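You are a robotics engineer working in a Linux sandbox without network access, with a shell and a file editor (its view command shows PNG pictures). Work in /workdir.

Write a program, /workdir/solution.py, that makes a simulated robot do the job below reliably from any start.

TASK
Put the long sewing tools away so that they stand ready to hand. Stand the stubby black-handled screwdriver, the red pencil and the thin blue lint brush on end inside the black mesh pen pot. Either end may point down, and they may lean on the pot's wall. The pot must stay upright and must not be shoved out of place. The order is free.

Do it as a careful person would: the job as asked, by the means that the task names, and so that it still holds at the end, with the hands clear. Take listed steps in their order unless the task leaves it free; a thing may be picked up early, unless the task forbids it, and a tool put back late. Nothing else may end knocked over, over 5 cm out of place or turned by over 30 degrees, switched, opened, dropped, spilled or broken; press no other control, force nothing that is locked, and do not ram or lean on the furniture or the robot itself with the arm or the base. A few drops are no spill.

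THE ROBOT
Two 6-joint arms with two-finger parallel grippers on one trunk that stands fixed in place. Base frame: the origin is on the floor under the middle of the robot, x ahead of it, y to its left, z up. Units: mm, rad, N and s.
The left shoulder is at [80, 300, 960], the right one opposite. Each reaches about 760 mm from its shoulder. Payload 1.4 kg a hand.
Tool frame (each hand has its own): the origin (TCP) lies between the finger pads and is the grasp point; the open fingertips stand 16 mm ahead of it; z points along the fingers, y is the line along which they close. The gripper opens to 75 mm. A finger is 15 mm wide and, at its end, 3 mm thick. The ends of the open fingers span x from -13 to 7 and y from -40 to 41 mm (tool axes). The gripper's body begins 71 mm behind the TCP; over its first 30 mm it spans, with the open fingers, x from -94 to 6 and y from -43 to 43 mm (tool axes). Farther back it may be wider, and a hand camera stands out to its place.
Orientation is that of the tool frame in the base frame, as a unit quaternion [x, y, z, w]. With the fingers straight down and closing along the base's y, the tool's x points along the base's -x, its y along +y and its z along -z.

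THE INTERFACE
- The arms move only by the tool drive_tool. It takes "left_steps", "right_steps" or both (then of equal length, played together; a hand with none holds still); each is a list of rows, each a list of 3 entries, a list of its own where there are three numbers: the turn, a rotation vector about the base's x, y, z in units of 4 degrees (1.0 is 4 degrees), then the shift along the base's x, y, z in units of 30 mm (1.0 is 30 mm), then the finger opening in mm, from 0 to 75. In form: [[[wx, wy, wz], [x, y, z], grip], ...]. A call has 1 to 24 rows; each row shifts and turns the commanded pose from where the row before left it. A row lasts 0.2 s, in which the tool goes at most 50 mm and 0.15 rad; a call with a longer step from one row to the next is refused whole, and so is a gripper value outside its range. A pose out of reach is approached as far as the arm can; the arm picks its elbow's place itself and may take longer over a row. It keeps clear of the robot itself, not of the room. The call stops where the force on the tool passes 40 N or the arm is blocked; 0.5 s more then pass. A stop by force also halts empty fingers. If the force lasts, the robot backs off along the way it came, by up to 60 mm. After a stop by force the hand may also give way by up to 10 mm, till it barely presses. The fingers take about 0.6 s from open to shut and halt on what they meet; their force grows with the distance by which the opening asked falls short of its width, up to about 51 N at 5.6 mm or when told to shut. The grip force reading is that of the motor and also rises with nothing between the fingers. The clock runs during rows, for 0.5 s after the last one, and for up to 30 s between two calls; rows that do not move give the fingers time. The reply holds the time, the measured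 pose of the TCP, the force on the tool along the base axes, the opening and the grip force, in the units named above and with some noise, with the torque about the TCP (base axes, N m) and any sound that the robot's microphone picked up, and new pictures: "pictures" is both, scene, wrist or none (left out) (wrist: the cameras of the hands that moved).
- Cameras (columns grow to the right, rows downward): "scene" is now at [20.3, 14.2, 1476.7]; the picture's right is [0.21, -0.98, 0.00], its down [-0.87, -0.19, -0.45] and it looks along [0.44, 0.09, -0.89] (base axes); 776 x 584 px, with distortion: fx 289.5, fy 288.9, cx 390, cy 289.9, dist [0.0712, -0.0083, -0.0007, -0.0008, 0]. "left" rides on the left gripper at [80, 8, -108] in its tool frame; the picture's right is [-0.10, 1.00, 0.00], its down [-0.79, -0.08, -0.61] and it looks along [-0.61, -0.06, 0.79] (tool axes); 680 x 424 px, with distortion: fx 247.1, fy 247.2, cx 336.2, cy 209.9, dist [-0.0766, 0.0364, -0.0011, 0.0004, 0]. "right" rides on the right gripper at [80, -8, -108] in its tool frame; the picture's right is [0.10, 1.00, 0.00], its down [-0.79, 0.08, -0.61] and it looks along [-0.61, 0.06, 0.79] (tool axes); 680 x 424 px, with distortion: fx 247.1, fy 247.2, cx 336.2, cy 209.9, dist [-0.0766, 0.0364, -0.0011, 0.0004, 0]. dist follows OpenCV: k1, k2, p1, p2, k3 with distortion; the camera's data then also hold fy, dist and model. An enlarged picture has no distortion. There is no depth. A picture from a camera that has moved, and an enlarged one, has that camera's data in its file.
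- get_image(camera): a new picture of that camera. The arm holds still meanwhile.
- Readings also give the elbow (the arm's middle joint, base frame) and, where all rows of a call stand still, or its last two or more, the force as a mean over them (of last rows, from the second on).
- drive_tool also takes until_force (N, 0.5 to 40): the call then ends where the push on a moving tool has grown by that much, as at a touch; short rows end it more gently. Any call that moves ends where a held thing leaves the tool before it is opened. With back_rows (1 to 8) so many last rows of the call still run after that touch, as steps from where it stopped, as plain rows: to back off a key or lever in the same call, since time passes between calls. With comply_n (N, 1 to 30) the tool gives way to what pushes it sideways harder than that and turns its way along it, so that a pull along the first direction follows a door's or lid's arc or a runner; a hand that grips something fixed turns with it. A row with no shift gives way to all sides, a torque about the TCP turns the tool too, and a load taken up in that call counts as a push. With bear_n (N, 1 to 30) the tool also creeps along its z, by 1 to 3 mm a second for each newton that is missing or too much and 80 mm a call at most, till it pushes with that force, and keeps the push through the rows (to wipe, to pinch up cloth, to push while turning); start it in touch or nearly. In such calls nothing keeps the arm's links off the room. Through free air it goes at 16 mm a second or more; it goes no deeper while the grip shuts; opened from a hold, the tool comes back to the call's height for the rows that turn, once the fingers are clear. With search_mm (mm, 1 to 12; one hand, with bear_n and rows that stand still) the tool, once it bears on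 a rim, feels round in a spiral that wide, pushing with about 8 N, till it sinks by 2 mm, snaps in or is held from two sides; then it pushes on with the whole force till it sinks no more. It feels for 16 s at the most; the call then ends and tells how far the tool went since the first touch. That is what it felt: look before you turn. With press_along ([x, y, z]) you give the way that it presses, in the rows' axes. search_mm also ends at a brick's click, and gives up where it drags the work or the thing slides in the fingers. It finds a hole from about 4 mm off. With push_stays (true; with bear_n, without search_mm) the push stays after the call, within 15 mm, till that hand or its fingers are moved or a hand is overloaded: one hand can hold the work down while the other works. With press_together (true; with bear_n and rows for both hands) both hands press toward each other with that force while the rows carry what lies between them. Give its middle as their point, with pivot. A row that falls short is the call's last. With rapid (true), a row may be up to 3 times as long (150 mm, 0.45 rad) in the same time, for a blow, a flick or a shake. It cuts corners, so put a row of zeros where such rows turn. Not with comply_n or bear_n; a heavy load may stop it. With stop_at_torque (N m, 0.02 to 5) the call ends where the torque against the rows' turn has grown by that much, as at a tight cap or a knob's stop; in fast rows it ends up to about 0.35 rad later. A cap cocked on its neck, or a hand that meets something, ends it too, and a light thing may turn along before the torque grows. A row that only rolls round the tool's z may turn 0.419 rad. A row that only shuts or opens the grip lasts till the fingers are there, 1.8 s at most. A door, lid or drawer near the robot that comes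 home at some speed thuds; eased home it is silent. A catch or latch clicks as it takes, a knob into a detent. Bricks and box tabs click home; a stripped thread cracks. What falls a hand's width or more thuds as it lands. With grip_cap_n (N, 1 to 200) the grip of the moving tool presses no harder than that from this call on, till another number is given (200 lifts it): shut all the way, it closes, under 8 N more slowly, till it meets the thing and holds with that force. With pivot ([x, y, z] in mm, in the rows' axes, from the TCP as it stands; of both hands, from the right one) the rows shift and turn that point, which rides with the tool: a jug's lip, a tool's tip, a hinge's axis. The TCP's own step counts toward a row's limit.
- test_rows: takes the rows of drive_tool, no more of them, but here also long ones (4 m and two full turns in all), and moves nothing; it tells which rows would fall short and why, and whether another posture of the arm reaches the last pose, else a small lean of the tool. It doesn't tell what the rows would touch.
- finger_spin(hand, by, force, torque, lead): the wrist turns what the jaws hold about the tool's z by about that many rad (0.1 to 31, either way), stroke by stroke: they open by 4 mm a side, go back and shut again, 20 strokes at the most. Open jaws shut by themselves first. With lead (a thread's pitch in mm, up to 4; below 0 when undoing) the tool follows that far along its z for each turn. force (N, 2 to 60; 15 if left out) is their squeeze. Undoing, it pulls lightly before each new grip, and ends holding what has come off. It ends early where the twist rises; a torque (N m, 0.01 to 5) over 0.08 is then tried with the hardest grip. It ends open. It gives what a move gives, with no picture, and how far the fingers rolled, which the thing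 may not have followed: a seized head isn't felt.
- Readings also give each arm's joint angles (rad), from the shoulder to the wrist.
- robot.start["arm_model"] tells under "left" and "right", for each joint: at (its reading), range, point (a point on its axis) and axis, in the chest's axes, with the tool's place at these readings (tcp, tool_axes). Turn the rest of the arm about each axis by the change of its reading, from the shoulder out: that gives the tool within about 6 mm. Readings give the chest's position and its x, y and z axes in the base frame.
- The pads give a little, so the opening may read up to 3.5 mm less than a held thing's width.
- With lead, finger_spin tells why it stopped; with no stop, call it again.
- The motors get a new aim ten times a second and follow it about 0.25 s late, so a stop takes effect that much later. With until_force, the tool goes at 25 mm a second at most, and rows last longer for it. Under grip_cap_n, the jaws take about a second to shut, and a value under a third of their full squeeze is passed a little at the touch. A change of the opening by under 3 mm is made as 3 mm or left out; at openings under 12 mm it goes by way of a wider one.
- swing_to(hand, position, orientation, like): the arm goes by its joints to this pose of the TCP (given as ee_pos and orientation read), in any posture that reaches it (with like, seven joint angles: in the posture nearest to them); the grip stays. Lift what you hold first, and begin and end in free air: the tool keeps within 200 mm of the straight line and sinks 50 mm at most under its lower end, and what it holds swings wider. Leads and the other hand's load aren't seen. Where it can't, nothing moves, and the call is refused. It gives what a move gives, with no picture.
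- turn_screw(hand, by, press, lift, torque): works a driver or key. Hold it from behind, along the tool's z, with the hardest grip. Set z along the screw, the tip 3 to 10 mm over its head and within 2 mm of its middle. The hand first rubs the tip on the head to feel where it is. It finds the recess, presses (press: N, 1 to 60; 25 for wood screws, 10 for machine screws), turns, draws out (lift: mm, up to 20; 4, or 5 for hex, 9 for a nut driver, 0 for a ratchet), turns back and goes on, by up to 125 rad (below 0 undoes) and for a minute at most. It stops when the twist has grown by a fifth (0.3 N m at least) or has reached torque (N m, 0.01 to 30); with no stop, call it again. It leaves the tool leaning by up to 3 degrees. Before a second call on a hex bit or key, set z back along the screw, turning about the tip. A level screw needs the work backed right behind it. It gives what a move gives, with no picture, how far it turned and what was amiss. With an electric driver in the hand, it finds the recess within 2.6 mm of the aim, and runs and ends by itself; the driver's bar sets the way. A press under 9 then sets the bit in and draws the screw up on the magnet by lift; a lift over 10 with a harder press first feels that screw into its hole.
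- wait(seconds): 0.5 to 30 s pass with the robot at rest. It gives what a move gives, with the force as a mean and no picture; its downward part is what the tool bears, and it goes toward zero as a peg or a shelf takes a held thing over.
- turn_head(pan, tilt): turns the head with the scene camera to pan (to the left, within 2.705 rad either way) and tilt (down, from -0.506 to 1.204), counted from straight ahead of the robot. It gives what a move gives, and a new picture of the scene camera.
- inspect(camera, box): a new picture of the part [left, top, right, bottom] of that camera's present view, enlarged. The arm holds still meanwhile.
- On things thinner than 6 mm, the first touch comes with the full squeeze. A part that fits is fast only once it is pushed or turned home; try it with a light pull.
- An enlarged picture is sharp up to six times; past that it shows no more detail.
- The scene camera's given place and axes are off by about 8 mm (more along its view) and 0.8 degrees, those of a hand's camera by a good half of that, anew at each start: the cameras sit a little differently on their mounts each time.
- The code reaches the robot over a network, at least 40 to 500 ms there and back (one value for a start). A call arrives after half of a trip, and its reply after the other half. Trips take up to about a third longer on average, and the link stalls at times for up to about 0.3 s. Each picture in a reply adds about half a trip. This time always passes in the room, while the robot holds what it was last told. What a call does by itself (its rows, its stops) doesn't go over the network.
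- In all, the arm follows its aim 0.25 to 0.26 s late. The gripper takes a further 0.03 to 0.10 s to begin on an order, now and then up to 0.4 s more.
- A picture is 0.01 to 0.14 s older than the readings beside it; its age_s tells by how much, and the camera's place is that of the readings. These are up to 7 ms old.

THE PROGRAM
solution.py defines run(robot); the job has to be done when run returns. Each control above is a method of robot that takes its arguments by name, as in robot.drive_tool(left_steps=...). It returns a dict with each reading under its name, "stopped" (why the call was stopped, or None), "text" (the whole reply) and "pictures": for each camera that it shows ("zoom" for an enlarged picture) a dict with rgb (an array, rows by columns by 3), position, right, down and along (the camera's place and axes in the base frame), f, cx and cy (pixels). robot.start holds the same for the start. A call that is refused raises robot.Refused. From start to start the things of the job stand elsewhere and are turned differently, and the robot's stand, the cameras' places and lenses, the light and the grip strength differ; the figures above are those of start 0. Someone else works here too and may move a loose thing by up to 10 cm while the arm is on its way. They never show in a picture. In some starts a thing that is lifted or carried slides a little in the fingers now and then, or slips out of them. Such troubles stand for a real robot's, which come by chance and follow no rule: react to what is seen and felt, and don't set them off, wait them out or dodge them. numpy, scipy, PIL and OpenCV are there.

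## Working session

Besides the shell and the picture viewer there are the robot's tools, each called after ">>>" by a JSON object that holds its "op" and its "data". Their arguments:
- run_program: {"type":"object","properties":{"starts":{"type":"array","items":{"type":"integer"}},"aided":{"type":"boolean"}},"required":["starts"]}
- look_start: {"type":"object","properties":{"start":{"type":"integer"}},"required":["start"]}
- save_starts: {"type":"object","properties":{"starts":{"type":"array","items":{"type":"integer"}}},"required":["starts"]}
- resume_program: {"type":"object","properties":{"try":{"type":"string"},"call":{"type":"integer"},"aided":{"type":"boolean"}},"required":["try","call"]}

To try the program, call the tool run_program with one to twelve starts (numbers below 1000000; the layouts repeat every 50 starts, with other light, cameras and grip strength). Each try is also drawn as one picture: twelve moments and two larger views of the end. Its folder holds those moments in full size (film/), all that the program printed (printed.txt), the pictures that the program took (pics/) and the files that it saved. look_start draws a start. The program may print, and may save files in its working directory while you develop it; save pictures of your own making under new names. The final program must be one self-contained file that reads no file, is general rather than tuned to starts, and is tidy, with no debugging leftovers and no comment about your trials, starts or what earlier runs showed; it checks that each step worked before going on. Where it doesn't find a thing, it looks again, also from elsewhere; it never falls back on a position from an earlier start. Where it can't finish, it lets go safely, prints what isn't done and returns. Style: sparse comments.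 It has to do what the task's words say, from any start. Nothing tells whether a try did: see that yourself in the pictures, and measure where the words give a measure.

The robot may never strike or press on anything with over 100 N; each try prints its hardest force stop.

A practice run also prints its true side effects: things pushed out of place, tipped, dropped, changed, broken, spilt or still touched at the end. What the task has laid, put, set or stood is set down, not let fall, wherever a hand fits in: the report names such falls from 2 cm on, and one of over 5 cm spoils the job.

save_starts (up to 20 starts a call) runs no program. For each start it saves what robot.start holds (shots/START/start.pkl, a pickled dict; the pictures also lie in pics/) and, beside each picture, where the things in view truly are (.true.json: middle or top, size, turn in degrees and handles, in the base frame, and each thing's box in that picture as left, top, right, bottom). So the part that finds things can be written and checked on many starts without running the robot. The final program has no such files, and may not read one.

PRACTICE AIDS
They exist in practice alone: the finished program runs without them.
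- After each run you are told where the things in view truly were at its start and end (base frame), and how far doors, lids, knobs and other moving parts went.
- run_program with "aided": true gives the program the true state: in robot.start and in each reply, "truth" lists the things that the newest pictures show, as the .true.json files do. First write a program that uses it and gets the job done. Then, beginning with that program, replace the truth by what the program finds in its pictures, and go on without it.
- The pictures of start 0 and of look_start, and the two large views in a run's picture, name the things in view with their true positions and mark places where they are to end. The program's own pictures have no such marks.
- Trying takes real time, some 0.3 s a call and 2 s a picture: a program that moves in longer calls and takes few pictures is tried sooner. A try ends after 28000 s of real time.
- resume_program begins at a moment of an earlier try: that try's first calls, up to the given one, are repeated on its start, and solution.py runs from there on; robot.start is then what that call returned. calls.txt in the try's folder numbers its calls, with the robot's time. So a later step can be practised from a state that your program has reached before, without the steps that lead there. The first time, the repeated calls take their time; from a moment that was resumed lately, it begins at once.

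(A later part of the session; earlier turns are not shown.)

```bash
cd /workdir && wc -l src/*.py dev/hook.py && cat src/a_geo.py
```

```text
  254 src/a_geo.py
  281 src/b_see.py
  214 src/c_plan.py
  148 src/d_arm.py
  299 src/e_job.py
   84 dev/hook.py
 1280 total
"""Stand the screwdriver, the lint brush and the pencil in the pen pot (mm, rad, base frame)."""
import copy
import itertools
from collections import Counter
from dataclasses import dataclass, field, replace

import cv2
import numpy as np
from scipy.spatial.transform import Rotation

X, Y, Z = np.eye(3)
DEG = np.pi / 180
SIDES = ("left", "right")
TABLE = 780.0
POT_FLOOR, POT_RIM = TABLE + 4, TABLE + 98
POT_INNER, POT_OUTER = 37.0, 40.5


def turn(vector):
    return Rotation.from_rotvec(vector).as_matrix()


def rotvec(matrix):
    return Rotation.from_matrix(matrix).as_rotvec()


def norm(v):
    return np.linalg.norm(v, axis=-1)


def unit(v):
    return v / np.maximum(norm(v), 1e-9)[..., None]


def heading(yaw, slope=0.0):
    yaw, slope = np.broadcast_arrays(yaw, slope)
    return np.stack([np.cos(yaw) * np.cos(slope), np.sin(yaw) * np.cos(slope), np.sin(slope)], -1)


def bearing(v):
    return np.arctan2(v[..., 1], v[..., 0])


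def wrap(angle):
    return (angle + np.pi) % (2 * np.pi) - np.pi


def ramp(value, low, high):
    return np.clip((value - low) / (high - low), 0, 1)


def grid(*axes):
    return np.stack(np.meshgrid(*axes, indexing="ij"), -1).reshape(-1, len(axes)).astype(float)


def span(half, step):
    return np.arange(-half, half + step / 2, step)


def maximise(score, start, spread, rounds=14, size=160):
    """Cross-entropy search; score takes a batch of parameter rows."""
    rng = np.random.default_rng(0)
    mean, cov = np.array(start, float), np.diag(np.square(spread, dtype=float))
    best = mean
    for _ in range(rounds):
        rows = rng.multivariate_normal(mean, cov, size, method="eigh")
        rows[0], rows[1] = best, mean
        values = score(rows)
        elite = rows[np.argsort(-values)[:size // 8]]
        best = elite[0]
        cov = 0.25 * cov + 0.75 * (elite - mean).T @ (elite - mean) / len(elite)
        mean = elite.mean(0)
    return best, values.max()


@dataclass
class Pose:
    p: np.ndarray
    R: np.ndarray

    def place(self, local):
        return self.p + local @ self.R.T

    def local(self, points):
        return (points - self.p) @ self.R

    def shifted(self, by):
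        return Pose(self.p + by, self.R)

    def turned(self, rotation, about):
        return Pose(about + rotation @ (self.p - about), rotation @ self.R)


@dataclass
class Rod:
    """A tool's middle and its direction toward the working end."""
    c: np.ndarray
    d: np.ndarray

    def at(self, station):
        return self.c + np.multiply.outer(station, self.d)

    def carried(self, hand):
        return Rod(hand.place(self.c), hand.R @ self.d)

    def within(self, hand):
        return Rod(hand.local(self.c), self.d @ hand.R)


# ---------------------------------------------------------------- arm and hand

UPPER_ARM, FOREARM, WRIST_LINK = 264.0, np.array([245.0, 0, 60]), 74.0
FOREARM_BEND = np.arctan2(FOREARM[2], FOREARM[0])
WRIST_TO_TCP = np.array([44.0, 0, 166.3])
TOOL_AT_ZERO = np.column_stack([-Z, Y, X])
JOINT_LOW = np.array([-2.5, -1.53, FOREARM_BEND + 0.15, -1.536, -1.45, -2.06])
JOINT_HIGH = np.array([2.5, 2.05, 3.0, 1.536, 1.45, 2.06])
FINGER_FRONT, FINGER_HEEL, FINGER_END = 6.0, -4.0, 16.0


def outward(side):
    return 1 if side == "left" else -1


def arm_root(side):
    return np.array([60.0, 300.0 * outward(side), 960.0])


def spin(axis, angle):
    c, s = np.cos(angle), np.sin(angle)
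    i, j = (axis + 1) % 3, (axis + 2) % 3
    matrix = np.eye(3)
    matrix[i, i], matrix[i, j], matrix[j, i], matrix[j, j] = c, -s, s, c
    return matrix


def forward(side, q):
    frame = spin(2, q[0])
    point = arm_root(side) + 20 * frame[:, 0]
    for angle, link in ((q[1], UPPER_ARM * Z), (q[2] - np.pi / 2, FOREARM), (q[3], WRIST_LINK * X)):
        frame = frame @ spin(1, angle)
        point = point + frame @ link
    R = frame @ spin(2, q[4]) @ spin(0, q[5]) @ TOOL_AT_ZERO
    return Pose(point + R @ WRIST_TO_TCP, R)


def inverse(side, pose):
    """Joint angles; a pose beyond reach gives a stretched elbow, which is outside its range."""
    v = pose.p - pose.R @ WRIST_TO_TCP - arm_root(side)
    yaw = bearing(v)
    frame = spin(2, -yaw) @ pose.R @ TOOL_AT_ZERO.T
    swing = np.arcsin(np.clip(frame[1, 0], -1, 1))
    pitch = np.arctan2(-frame[2, 0], frame[0, 0])
    frame = spin(2, -swing) @ spin(1, -pitch) @ frame
    r = np.hypot(v[0], v[1]) - 20 - WRIST_LINK * np.cos(pitch)
    h = v[2] + WRIST_LINK * np.sin(pitch)
    a, b, d = UPPER_ARM, norm(FOREARM), np.hypot(r, h)
    shoulder = np.arctan2(r, h) - np.arccos(np.clip((a * a + d * d - b * b) / (2 * a * d), -1, 1))
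    elbow = np.arccos(np.clip((d * d - a * a - b * b) / (2 * a * b), -1, 1)) + FOREARM_BEND
    wrist = pitch - shoulder - elbow + np.pi / 2
    return np.array([yaw, shoulder, elbow, wrist, swing, np.arctan2(frame[2, 1], frame[1, 1])])


def joint_room(side, *poses):
    q = np.array([inverse(side, pose) for pose in poses])
    return min((q - JOINT_LOW).min(), (JOINT_HIGH - q).min())


def hand_axes(yaw, pitch, lean=0.0):
    """Fingers down with the tool's x toward yaw, then pitched that way and leant sideways."""
    d = heading(yaw)
    return np.column_stack([d, np.cross(d, Z), -Z]) @ spin(0, lean) @ spin(1, pitch)


def finger_back(z):
    return np.interp(z, [-48, -40, -32, FINGER_END], [-95, -68, -52, FINGER_HEEL])


def finger_thickness(z):
    return np.interp(z, [-58, -14, FINGER_END], [22, 6, 2])


def finger_points(opening, heights, across=2):
    z, share = grid(heights, np.linspace(0, 1, across)).T
    x = FINGER_FRONT + share * (finger_back(z) - FINGER_FRONT)
    return [np.vstack([np.column_stack([x, sign * (opening / 2 + thick), z]) for thick in (0 * z, finger_thickness(z))])
            for sign in (-1, 1)]


def hand_balls(opening):
    """The hand as rows of (x, y, z, radius) in the tool frame."""
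    fingers = np.vstack(finger_points(opening, [16, 8, 0, -8, -16, -24, -32, -40, -48, -62], 4))
    parts = [(fingers, 0), (grid([-95, -60, -25, 7], [-47, 0, 47], [-65, -100]), 0),
             (grid([-44], [0], [-110, -140]), 34), (grid([-44], [0], [-190]), 62),
             (grid([0, 25, 50], [0], [-120]), 14), (grid([82], [0], [-118]), 25)]
    return np.vstack([np.column_stack([points, np.full(len(points), radius)]) for points, radius in parts])


# ---------------------------------------------------------------- the tools

RED, BLUE, DARK, SEEN = range(4)


@dataclass(eq=False)
class Tool:
    name: str
    profile: list        # (station, radius) along the axis
    marks: list          # (from, to, colour, weight); a negative weight means "not this colour"
    axis_height: float   # when it lies on the table
    holds: list          # stations to hold it by for the pot; the farther end goes down
    pitches: list        # of the hand for such a hold, in degrees, the best first
    handles: list        # stations to hold it by for a move on the table, the best first

    @property
    def half(self):
        return self.profile[-1][0]

    @property
    def fat(self):
        return self.axis_height > 10

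    def radius(self, station):
        return np.interp(station, *zip(*self.profile))

    def balls(self, rod):
        first = self.profile[0][0] + (12 if self.fat else 0)
        stations = np.linspace(first, self.half, int(self.half / 3))
        return np.column_stack([rod.at(stations), self.radius(stations)])


SCREWDRIVER = Tool(
    "screwdriver",
    [(-47, 4), (-43, 12), (-38, 16.5), (-34, 17.5), (-21, 17), (-11, 15), (-4, 12.3), (2, 13.5), (6, 11),
     (6.5, 3), (43, 3), (47, 1.5)],
    [(-45, 5, DARK, 1.0), (-62, -54, DARK, -1.0), (32, 45, DARK, 1.5), (48, 55, DARK, -1.0)],
    16.5, [-32], [25, 20], [-27])
BRUSH = Tool(
    "lint brush",
    [(-59, 2.8), (0, 3.6), (41, 3.7), (59, 5)],
    [(-58.5, 27.5, BLUE, 1.0), (-68, -60, BLUE, -1.0), (29, 39, BLUE, -1.0), (29, 39, DARK, -1.0),
     (42, 58, DARK, 1.0), (60, 68, DARK, -1.0)],
    3.6, [-45], [25, 18, 10], [5, -20, 20, -45])
PENCIL = Tool(
    "pencil",
    [(-87.5, 3.5), (71.5, 3.7), (87.5, 1)],
    [(-64.5, 71.5, RED, 1.0), (-87, -78, RED, 0.7), (-77, -66, RED, -1.0), (73, 85, RED, -1.0)],
    3.6, [-52, 54], [25, 18, 10, 2], [0, -25, 25, -50, 55])
TOOLS = (SCREWDRIVER, BRUSH, PENCIL)


def lower_end(tool, held):
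    """Which end of a held tool goes down (1: the working end), and where that end is in the tool frame."""
    way = 1 if held.d[0] > 0 else -1
    return way, held.at(way * tool.half)
```

```bash
cd /workdir && cat src/b_see.py
```

```text
# ---------------------------------------------------------------- seeing

def camera_of(picture):
    u, _, vt = np.linalg.svd(np.column_stack([picture[k] for k in ("right", "down", "along")]))
    return Pose(np.array(picture["position"], float), u @ vt)


class View:
    """A picture as maps of colour evidence (-0.5 to 0.5, and 0 where hidden), with its camera."""

    def __init__(self, picture, distance):
        self.camera = camera_of(picture)
        self.focal = np.array([picture["f"], picture.get("fy", picture["f"])])
        self.centre = np.array([picture["cx"], picture["cy"]])
        self.dist = picture.get("dist")
        self.image = cv2.GaussianBlur(picture["rgb"].astype(np.float32), (0, 0), 0.6)
        self.maps = self._evidence(self.image.copy(), picture["f"] / distance)
        self.size = np.array(picture["rgb"].shape[1::-1])

    @staticmethod
    def _evidence(image, pixels_per_mm):
        reach = int(1.2 * pixels_per_mm + 0.2)
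        if reach:  # closes the pot's mesh
            kernel = cv2.getStructuringElement(cv2.MORPH_ELLIPSE, (2 * reach + 1,) * 2)
            image = cv2.morphologyEx(image, cv2.MORPH_CLOSE, kernel)
        image /= np.percentile(image.max(2), 85)
        r, g, b = np.moveaxis(image, 2, 0)
        red = ramp((r - g - np.maximum(g - b, 0)) / (r + 0.15), 0.1, 0.35)
        blue = ramp((b - r) / (b + 0.15), 0.08, 0.24)
        dark = ramp(image.max(2), 0.72, 0.24) * (1 - 0.7 * np.maximum(red, blue))
        return np.dstack([red - 0.5, blue - 0.5, dark - 0.5, np.ones_like(r)]).astype(np.float32)

    def show_change(self, earlier):
        """Replaces every colour's evidence by that of a change since an earlier picture of the same part."""
        now, then = self.image + 20, earlier.image + 20
        ratio = np.log(now / then)
        change = cv2.GaussianBlur(norm(ratio - np.median(ratio, axis=(0, 1))), (0, 0), 1.0)
        self.maps[..., :SEEN] = ramp(change, 0.2, 0.7)[..., None] - 0.5

    def project(self, points):
        q = self.camera.local(points)
        depth = np.maximum(q[..., 2], 1e-3)
        x, y = np.clip(q[..., 0] / depth, -9, 9), np.clip(q[..., 1] / depth, -9, 9)
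        if self.dist is not None:
            k1, k2, p1, p2 = self.dist[:4]
            r = np.minimum(x * x + y * y, 3.5)
            gain = 1 + k1 * r + k2 * r * r
            x, y = (x * gain + 2 * p1 * x * y + p2 * (r + 2 * x * x),
                    y * gain + 2 * p2 * x * y + p1 * (r + 2 * y * y))
        return np.stack([x, y], -1) * self.focal + self.centre

    def sample(self, points):
        pixels = self.project(points.reshape(-1, 3)).astype(np.float32)
        block = np.resize(pixels, (len(pixels) // 256 + 1, 256, 2))
        found = cv2.remap(self.maps, block, None, cv2.INTER_LINEAR)
        return found.reshape(-1, 4)[:len(pixels)].reshape(points.shape[:-1] + (4,))

    def hide(self, points, margin=2):
        mask = np.zeros(self.maps.shape[:2], np.uint8)
        hull = cv2.convexHull(np.round(self.project(points)).astype(np.int32))
        cv2.fillConvexPoly(mask, hull, 1)
        cv2.polylines(mask, [hull], True, 1, 2 * margin + 1)
        self.maps[mask > 0] = 0

    def hide_hand(self, hand, opening, margin=2):
        for heights in ([16, -14], [-14, -32], [-32, -48, -62]):
            for points in finger_points(opening, heights):
                self.hide(hand.place(points), margin)
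        reach = max(47, opening / 2 + 22)
        self.hide(hand.place(grid([-95, 7], [-reach, reach], [-60, -100])), margin)
        self.hide(hand.place(grid([-75, -13], [-31, 31], [-100, -150])), margin)

    def hide_tool(self, tool, rod, margin=3.0):
        around = unit(grid([-1, 0, 1], [-1, 0, 1], [-1, 0, 1]))
        balls = tool.balls(rod)
        for part in np.array_split(balls, 4):
            self.hide((part[:, None, :3] + (part[:, None, 3:] + margin) * around).reshape(-1, 3), 4)


def tool_contrast(view, tool, centres, axes, blur=0.0):
    """For each pose and station: how the station stands out in its colour, whether it is seen, its weight."""
    parts = []
    for low, high, colour, weight in tool.marks:
        edges = np.linspace(low, high, int((high - low) / (3 + blur)) + 2)
        parts += [(s, colour, weight * (edges[1] - edges[0])) for s in (edges[1:] + edges[:-1]) / 2]
    stations, colours, weights = np.array(parts).T
    radius = np.where(weights > 0, tool.radius(stations), 3.0)[:, None]
    inner = radius * np.array([-0.8, -0.4, 0, 0.4, 0.8])
    outer = radius * np.array([1.05, 1.3]) + blur + np.array([1.0, 2.5])
    middle = centres[:, None] + stations[:, None] * axes[:, None]
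    across = unit(np.cross(axes, centres - view.camera.p))
    found = view.sample(middle[:, :, None] + np.hstack([inner, outer, -outer])[..., None] * across[:, None, None])
    own = np.take_along_axis(found, colours.astype(int)[None, :, None, None], 3)[..., 0]
    steps = own[..., :5].mean(2) - np.stack([own[..., 5:7].mean(2), own[..., 7:].mean(2)])
    return np.maximum(steps.min(0), 0) + np.minimum(steps.max(0), 0), found[..., :5, SEEN].mean(2), weights


def tool_score(view, tool, centres, axes, blur=0.0):
    """About the length, in mm across the line of sight, over which the picture agrees with each pose."""
    contrast, seen, weights = tool_contrast(view, tool, centres, axes, blur)
    return ((contrast - 0.15 * (weights > 0)) * seen) @ weights * norm(np.cross(axes, unit(centres - view.camera.p)))


def tool_quality(view, tool, rod):
    """Mean contrast of the visible stations, and the share of the tool that they make up."""
    contrast, seen, weights = tool_contrast(view, tool, rod.c[None], rod.d[None])
    shown = seen[0] * np.maximum(weights, 0)
    return contrast[0] @ shown / max(shown.sum(), 1), shown.sum() / np.maximum(weights, 0).sum()


def is_plain(view, tool, rod, least=0.5):
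    contrast, share = tool_quality(view, tool, rod)
    return contrast > 0.33 and share > least


def in_batches(score, rows, size=500):
    return np.concatenate([score(rows[i:i + size]) for i in range(0, len(rows), size)])


def pot_score(view, feet, blur=0.0):
    """Contrast of the rim and of the outline of the base, 1 at best, for each foot point."""
    radial = heading(np.arange(40) * 9 * DEG)
    total = 0
    for height, is_rim in ((94.7, True), (4.0, False)):
        middle = feet[:, None] + height * Z + 38.7 * radial
        normal = unit(np.cross(np.cross(Z, radial), middle - view.camera.p))
        sideways = (normal * radial).sum(2, keepdims=True)
        normal = normal * np.sign(sideways)
        half = np.hypot(1.9 * sideways, 3.6 * normal[..., 2:])
        beyond = half + blur + np.array([1.0, 2.5])
        if is_rim:
            offsets = np.concatenate([half * np.array([-0.7, -0.25, 0.25, 0.7]), beyond, -beyond], 2)
        else:
            steps = blur + np.array([0.7, 1.5, 2.5, 4.0])
            offsets = np.concatenate([half - steps, half + steps], 2)
        dark = view.sample(middle[:, :, None] + offsets[..., None] * normal[:, :, None])[..., DARK]
        total = total + (dark[..., :4].mean(2) - dark[..., 4:].mean(2)).mean(1) * (0.7 if is_rim else 0.3)
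    return total


def fit_mount(view, hand, opening):
    """How far the hand's camera sits from its stated place (tool axes), from the outline of the fingers."""
    z = np.linspace(14, -40, 16)
    edge, out = [], []
    for sign in (-1, 1):
        edge += [np.column_stack([FINGER_FRONT + 0 * z, sign * (opening / 2 + finger_thickness(z)), z]),
                 np.column_stack([finger_back(z), sign * opening / 2 + 0 * z, z])[:12],
                 np.tile([FINGER_FRONT, sign * (opening / 2 + 1), FINGER_END], (4, 1))]
        out += [np.tile(sign * Y, (16, 1)), np.tile(-sign * Y, (12, 1)), np.tile([0.8, 0, 0.6], (4, 1))]
    edge, out = np.vstack(edge), np.vstack(out)

    def score(rows, steps):
        probes = edge[:, None] + np.concatenate([-steps, steps])[:, None] * out[:, None]
        dark = view.sample(hand.place(probes - rows[:, None, None]))[..., DARK]
        return (dark[..., :len(steps)].mean(2) - dark[..., len(steps):].mean(2)).mean(1)

    rows = grid(span(14, 2), span(14, 2), span(14, 2))
    start = rows[in_batches(lambda r: score(r, np.array([1.0, 2.5, 4.0])), rows).argmax()]
    return maximise(lambda r: score(r, np.array([0.4, 1.0, 1.8])), start, [2, 1, 2])


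def table_spots(middle, half_x, half_y, step, height):
    return grid(middle[0] + span(half_x, step), middle[1] + span(half_y, step), [height])


def fit_lying(view, tool, rod, spread=4.0, scale=0.0):
    """Refines the pose of a lying tool; scale lets it lie nearer to or farther from the camera."""
    def poses(rows):
        middle = rod.c + rows[:, :1] * X + rows[:, 1:2] * Y
        return middle + rows[:, 3:] * (middle - view.camera.p), heading(bearing(rod.d) + rows[:, 2])

    row, score = maximise(lambda rows: tool_score(view, tool, *poses(rows)) - 600 * rows[:, 3] ** 2,
                          np.zeros(4), [spread, spread, spread / tool.half, scale])
    return Rod(*(part[0] for part in poses(row[None]))), score


def find_lying(view, tool, spots, scale=0.0):
    """The tool with its middle at one of the spots, and its score; None if nothing there is like it."""
    colour = tool.marks[0][2]
    ring = spots[:, None] + (2 * tool.radius(0) + 3) * heading(np.arange(12) * 30 * DEG)
    stands_out = view.sample(spots)[:, colour] - view.sample(ring)[..., colour].mean(1)
    order = np.argsort(-stands_out)[:400]
    order = order[stands_out[order] > 0.25]
    if not len(order):
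        return None, 0
    rows = grid(order, np.arange(0, 360, 10 if tool.fat else 4) * DEG)
    centres, axes = spots[rows[:, 0].astype(int)], heading(rows[:, 1])
    scores = in_batches(lambda i: tool_score(view, tool, centres[i], axes[i], 2.5), np.arange(len(rows)))
    fits = []
    for _ in range(3):
        best = scores.argmax()
        fits.append(fit_lying(view, tool, Rod(centres[best], axes[best]), scale=scale))
        scores[(norm(centres - centres[best]) < 25) & (axes @ axes[best] > 0.8)] = -np.inf
    rod, score = max(fits, key=lambda fit: fit[1])
    return (rod, score) if is_plain(view, tool, rod) else (None, 0)


def fit_pot(view, foot, spread):
    row, score = maximise(lambda rows: pot_score(view, foot + rows), np.zeros(3), spread)
    return foot + row, score


def find_pot(view, spots):
    """The middle of the pot's foot, near one of the spots, and its score."""
    scores = in_batches(lambda feet: pot_score(view, feet, 3.0), spots)
    return fit_pot(view, spots[scores.argmax()], [3, 3, 3 if np.ptp(spots[:, 2]) else 0])


def hide_rim(view, foot):
    around = heading(np.arange(25) * 15 * DEG)
    for pair in zip(around, around[1:]):
        view.hide(foot + np.vstack([r * np.array(pair) + h * Z for r in (POT_INNER, POT_OUTER) for h in (91, 98)]), 1)


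def hide_pot(view, foot, height=POT_RIM - TABLE):
    around = POT_OUTER * heading(np.arange(24) * 15 * DEG)
    view.hide(foot + np.vstack([around, around + height * Z]))


def find_handle(view, foot):
    """The screwdriver as it leans in the pot, from the round top of its handle; None if there is none."""
    view = copy.deepcopy(view)
    hide_pot(view, foot, 8)
    first = unit(np.cross(foot - view.camera.p, Z))
    angles = np.linspace(-20, 200, 23)[:, None] * DEG
    out = np.cos(angles) * first + np.sin(angles) * unit(np.cross(first, foot - view.camera.p))
    spots = grid(span(21, 1.5), span(21, 1.5), [81])
    spots = spots[norm(spots[:, :2]) < 21]
    probes = out[:, None] * np.array([5, 11, 15, 19, 21.5])[:, None]
    found = view.sample(foot + spots[:, None, None] + probes)
    dark = found[..., DARK]
    scores = ((dark[..., :3].mean(2) - dark[..., 3:].mean(2)) * found[..., 2, SEEN]).mean(1)
    top = spots[scores.argmax()]
    down = unit((POT_FLOOR - TABLE) * Z - 0.5 * top * (X + Y) - top)
    return Rod(foot + top + 32 * down, down) if scores.max() > 0.2 else None, scores.max()


def find_standing(view, tool, way, foot):
    """The tool as it leans in the pot with that end down (1: the working end), or None; and its score."""
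    if tool.fat:
        return find_handle(view, foot)
    room = POT_INNER - 3

    def poses(rows):
        low = np.column_stack([rows[:, :2], np.full(len(rows), POT_FLOOR - TABLE)])
        up = unit(np.column_stack([rows[:, 2:] - rows[:, :2], np.full(len(rows), POT_RIM - POT_FLOOR)]))
        return foot + low + tool.half * up, -way * up

    def score(rows, blur=0.0):
        outside = np.maximum(norm(rows[:, :2]) - room, 0) + np.maximum(norm(rows[:, 2:]) - room, 0)
        return tool_score(view, tool, *poses(rows), blur) - outside

    rows = grid(*[span(33, 6)] * 4)
    rows = rows[np.maximum(norm(rows[:, :2]), norm(rows[:, 2:])) < room]
    row, best = maximise(score, rows[in_batches(lambda r: score(r, 2.0), rows).argmax()], [4, 4, 4, 4])
    rod = Rod(*(part[0] for part in poses(row[None])))
    return rod if best > 7 else None, best


def fit_carried(view, tool, held, hand):
    """From the change in the head's view: how the tool sits in the fingers, the hand's offset, and the score."""
    way, _ = lower_end(tool, held)
    marks = [(max(tool.half - 90, -20), tool.half - 1, 1.0), (tool.half + 2, tool.half + 14, -1.0)]
    outline = replace(tool, marks=[(*sorted((way * a, way * b)), DARK, weight) for a, b, weight in marks])
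    station = (FINGER_END * Z - held.c) @ held.d
    spread = np.array([3.5, 3.5, 5.0, (9 if tool.fat else 4) * DEG])

    def in_hand(rows):
        axes = Rotation.from_rotvec(rows[:, 3:] * Y).apply(held.d)
        return held.at(station) + (rows[:, 2:3] - station) * axes, axes

    def score(rows, blur=0.0):
        centres, axes = in_hand(rows)
        centres = hand.place(centres) + rows[:, :1] * X + rows[:, 1:2] * Y
        return tool_score(view, outline, centres, axes @ hand.R.T, blur) - np.log1p((rows / spread) ** 2).sum(1)

    rows = grid(span(6, 6), span(9, 3), span(24, 6), span(5, 0.4) * spread[3])
    row, best = maximise(score, rows[in_batches(lambda r: score(r, 1.0), rows).argmax()], 0.6 * spread, 20)
    return Rod(*(part[0] for part in in_hand(row[None]))), row[0] * X + row[1] * Y, best
```

```bash
cd /workdir && cat src/c_plan.py
```

```text
# ---------------------------------------------------------------- planning

HOVER = 50.0      # of the fingertips over the table
OVER_POT = 112.0  # of a tool's lower end over the pot's floor


def placed(balls, pose):
    return np.column_stack([pose.place(balls[:, :3]), balls[:, 3]])


def gap_between(these, those):
    if not len(these) or not len(those):
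        return np.inf
    return (norm(these[:, None, :3] - those[:, :3]) - these[:, 3:] - those[:, 3]).min()


def gap_to_pot(balls, foot):
    return (np.maximum(norm(balls[:, :2] - foot[:2]) - POT_OUTER, balls[:, 2] - POT_RIM) - balls[:, 3]).min()


def gap_to_table(balls):
    return (balls[:, 2] - balls[:, 3]).min() - TABLE


@dataclass
class Scene:
    """What the head has seen."""
    foot: np.ndarray     # of the pot
    lying: dict          # tool: its rod
    standing: dict       # tool: its rod, counted from the pot's foot
    bare: object         # tells which points of the table are free
    scores: dict = field(default_factory=dict)  # of the lying tools' fits

    def contents(self):
        return np.vstack([np.empty((0, 4))] + [tool.balls(Rod(rod.c + self.foot, rod.d))
                                               for tool, rod in self.standing.items()])

    def others(self, but):
        return np.vstack([np.empty((0, 4))] + [tool.balls(rod) for tool, rod in self.lying.items() if tool is not but])

    def pot_gap(self, balls):
        return min(gap_to_pot(balls, self.foot), gap_between(balls, self.contents()))


@dataclass
class Grasp:
    side: str
    tool: Tool
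    station: float
    way: int      # 1: the hand's x points to the tool's working end
    pitch: float
    lean: float = 0.0

    @property
    def opening(self):
        return 54.0 if self.tool.fat else 28.0

    @property
    def pad(self):
        """Where the tool's axis crosses the fingers."""
        corner = np.array([np.interp(self.pitch, [-0.2, 0.2], [FINGER_FRONT, FINGER_HEEL]), 0, FINGER_END])
        return corner + min(self.tool.axis_height, 8.0) * np.array([np.sin(self.pitch), 0, -np.cos(self.pitch)])

    def pose(self, rod):
        R = hand_axes(bearing(self.way * rod.d), self.pitch, self.lean)
        return Pose(rod.at(self.station) - R @ self.pad, R)

    def held(self):
        axis = self.way * np.array([np.cos(self.pitch), 0, np.sin(self.pitch)])
        return Rod(self.pad - self.station * axis, axis)

    def room(self, rod, height=HOVER):
        pose = self.pose(rod)
        return joint_room(self.side, pose.shifted(-8 * Z), pose.shifted(height * Z))

    def gap(self, rod, scene):
        """How clear the hand stays of the pot and, with a lesser demand, of the other tools."""
        balls = placed(hand_balls(self.opening), self.pose(rod))
        return min(scene.pot_gap(balls), gap_between(balls, scene.others(self.tool)) + 10)


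def pot_grasps(tool, sides, pitches, leans=(0,)):
    """Grasps from which the tool can go straight into the pot."""
    return [Grasp(side, tool, station, 1 if station < 0 else -1, pitch * DEG, lean * DEG)
            for pitch, lean, station, side in itertools.product(pitches, leans, tool.holds, sides)]


def plan_pot_grasp(tool, rod, scene, sides, failed):
    def worth(grasp):
        return (min(grasp.room(rod), 0.3) + grasp.pitch - 1.5 * abs(grasp.lean) + min(grasp.gap(rod, scene), 50) / 200
                - 0.2 * failed.count(grasp))

    grasps = pot_grasps(tool, sides, tool.pitches, (0, -8, 8, -16, 16) if tool.fat else (0, -7, 7))
    return max((grasp for grasp in grasps if grasp.room(rod) > 0.1 and grasp.gap(rod, scene) > 18),
               key=worth, default=None)


def free_lies(tool, rod, scene, sides):
    """Poses on the bare table from which the tool is easy to take for the pot, the nearest first."""
    rows = grid(np.arange(340, 620, 20), span(380, 20), np.arange(0, 360, 15) * DEG)
    centres, axes = np.column_stack([rows[:, :2], np.full(len(rows), rod.c[2])]), heading(rows[:, 2])
    along, aside = grid(span(tool.half + 25, 15), span(45, 15)).T
    free = scene.bare(centres[:, None] + along[:, None] * axes[:, None]
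                      + aside[:, None] * np.cross(Z, axes)[:, None]).all(1)
    effort = norm(centres - rod.c) + 40 * np.abs(wrap(rows[:, 2] - bearing(rod.d)))
    grasps = pot_grasps(tool, sides, tool.pitches[:1])
    for i in np.flatnonzero(free)[np.argsort(effort[free])]:
        lie = Rod(centres[i], axes[i])
        if scene.pot_gap(tool.balls(lie)) > 50 and any(
                grasp.room(lie) > 0.28 and grasp.gap(lie, scene) > 50 for grasp in grasps):
            yield lie


def plan_lie(grasp, lies, scene):
    return next((lie for lie in lies if grasp.room(lie) > 0.1 and grasp.gap(lie, scene) > 40), None)


def plan_shift(tool, rod, scene, sides, failed):
    """A grasp that reaches the tool where it lies, and a handier place for it."""
    def awkward(grasp):
        return (abs(grasp.lean) * (1 if tool.fat else 2.5) + 0.6 * abs(grasp.pitch - 0.1)
                + abs(grasp.station - tool.handles[0]) / 250 - min(grasp.room(rod), 0.25) + 0.3 * failed.count(grasp))

    grasps = [Grasp(side, tool, station, way, pitch * DEG, lean * DEG) for side, station, way, pitch, lean
              in itertools.product(SIDES, tool.handles, (1, -1), range(-36, 25, 6), range(-28, 29, 4))]
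    grasps = sorted((grasp for grasp in grasps if grasp.room(rod) > 0.06), key=awkward)
    lies = list(itertools.islice(free_lies(tool, rod, scene, sides), 200))
    for grasp in grasps:
        lie = grasp.gap(rod, scene) > 18 and plan_lie(grasp, lies, scene)
        if lie:
            return grasp, lie
    return None, None


@dataclass
class Entry:
    """How a held tool goes into the pot."""
    R: np.ndarray
    end: np.ndarray     # the lower end, in the tool frame
    spot: np.ndarray    # where that end meets the floor, from the pot's foot
    down: np.ndarray    # the way in

    def aim(self, foot, height):
        """Where the lower end is while it is that high over the pot's floor."""
        return foot + self.spot + height * self.down / self.down[2]

    def pose(self, foot, height):
        return Pose(self.aim(foot, height) - self.R @ self.end, self.R)

    def room(self, side, foot):
        return joint_room(side, self.pose(foot, 0), self.pose(foot, OVER_POT + 8))


def pointing(yaw, slant):
    """The hand with its fingers that far from straight down, toward yaw, and its camera below."""
    return hand_axes(yaw + np.pi, -slant)


def viewpoint(side, yaw, end, foot):
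    """A pose short of the pot, with the tool above its contents, from which the hand's camera sees the rim."""
    R = pointing(yaw, 42 * DEG)
    height = POT_RIM + 45 - (R @ end)[2]
    near = Pose(foot * (X + Y) + height * Z - 0.8 * (height - POT_RIM - 50) * heading(yaw), R)
    poses = (near.shifted(back * unit((arm_root(side) - foot) * (X + Y))) for back in range(0, 160, 20))
    return next((pose for pose in poses if joint_room(side, pose) > 0.1), near)


def entries(tool, held, yaw):
    """Ways in at the pot's middle, the best first; the screwdriver leans so that the fingers clear the rim."""
    way, end = lower_end(tool, held)
    upright = np.arccos(way * held.d[2])
    floor = (POT_FLOOR - TABLE) * Z
    if not tool.fat:
        tilts = [pointing(yaw, min(upright - lean * DEG, 76 * DEG)) for lean in (0, 7, 14)]
        return [Entry(R, end, floor, way * R @ held.d) for R in tilts]
    tilts = [pointing(yaw, np.clip(slant * DEG, upright - 22 * DEG, upright)) for slant in (50, 55, 60, 65)]
    return [Entry(R, end, floor + 9 * heading(yaw) - R @ (held.at(-33 * way) - end) * (X + Y), -Z) for R in tilts]


def plan_heading(side, tool, held, foot, eye):
    """Where the fingers should point at the pot, with the head's view of it left free; None if out of reach."""
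    def worth(yaw):
        rooms = [entry.room(side, foot) for entry in entries(tool, held, yaw)]
        rank = next((i for i, room in enumerate(rooms) if room > 0.08), None)
        if rank is None or joint_room(side, viewpoint(side, yaw, lower_end(tool, held)[1], foot)) < 0.1:
            return -np.inf
        aside = -outward(side) * wrap(yaw - bearing(foot - eye))
        return 0.5 * min(rooms[rank], 0.4) - 0.12 * rank - 0.6 * abs(aside - 65 * DEG)

    yaw = max(-outward(side) * np.arange(0, 121, 5) * DEG, key=worth)
    return yaw if worth(yaw) > -np.inf else None


def plan_entry(side, tool, held, yaw, scene, avoid=()):
    """The lean and the spot on the floor that keep the tool and the hand clearest of pot and contents."""
    ways = entries(tool, held, yaw)
    ways = [entry for entry in ways if entry.room(side, scene.foot) > 0.05] or ways[-1 if tool.fat else 0:][:1]
    if tool.fat:
        return ways[0]
    contents, hand = scene.contents(), hand_balls(20)

    def worth(entry):
        line = entry.aim(scene.foot, np.arange(0, 125, 6.0)[:, None])
        wall = (POT_INNER - 4 - norm(line[:17, :2] - scene.foot[:2]) + np.linspace(8, 0, 17)).min()
        balls = placed(hand, entry.pose(scene.foot, 0))
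        return 0.25 * wall + min(wall, gap_between(np.column_stack([line, np.full(len(line), 4)]), contents) + 3,
                                gap_between(balls, contents) + 8, gap_to_table(balls) - 10,
                                *(norm(line[14] - scene.foot - point) for point in avoid))

    shifts = grid(span(28, 4), span(28, 4), [0])
    return max((Entry(way.R, way.end, way.spot + shift, way.down) for way in ways for shift in shifts[norm(shifts) <= 28]),
               key=worth)
```

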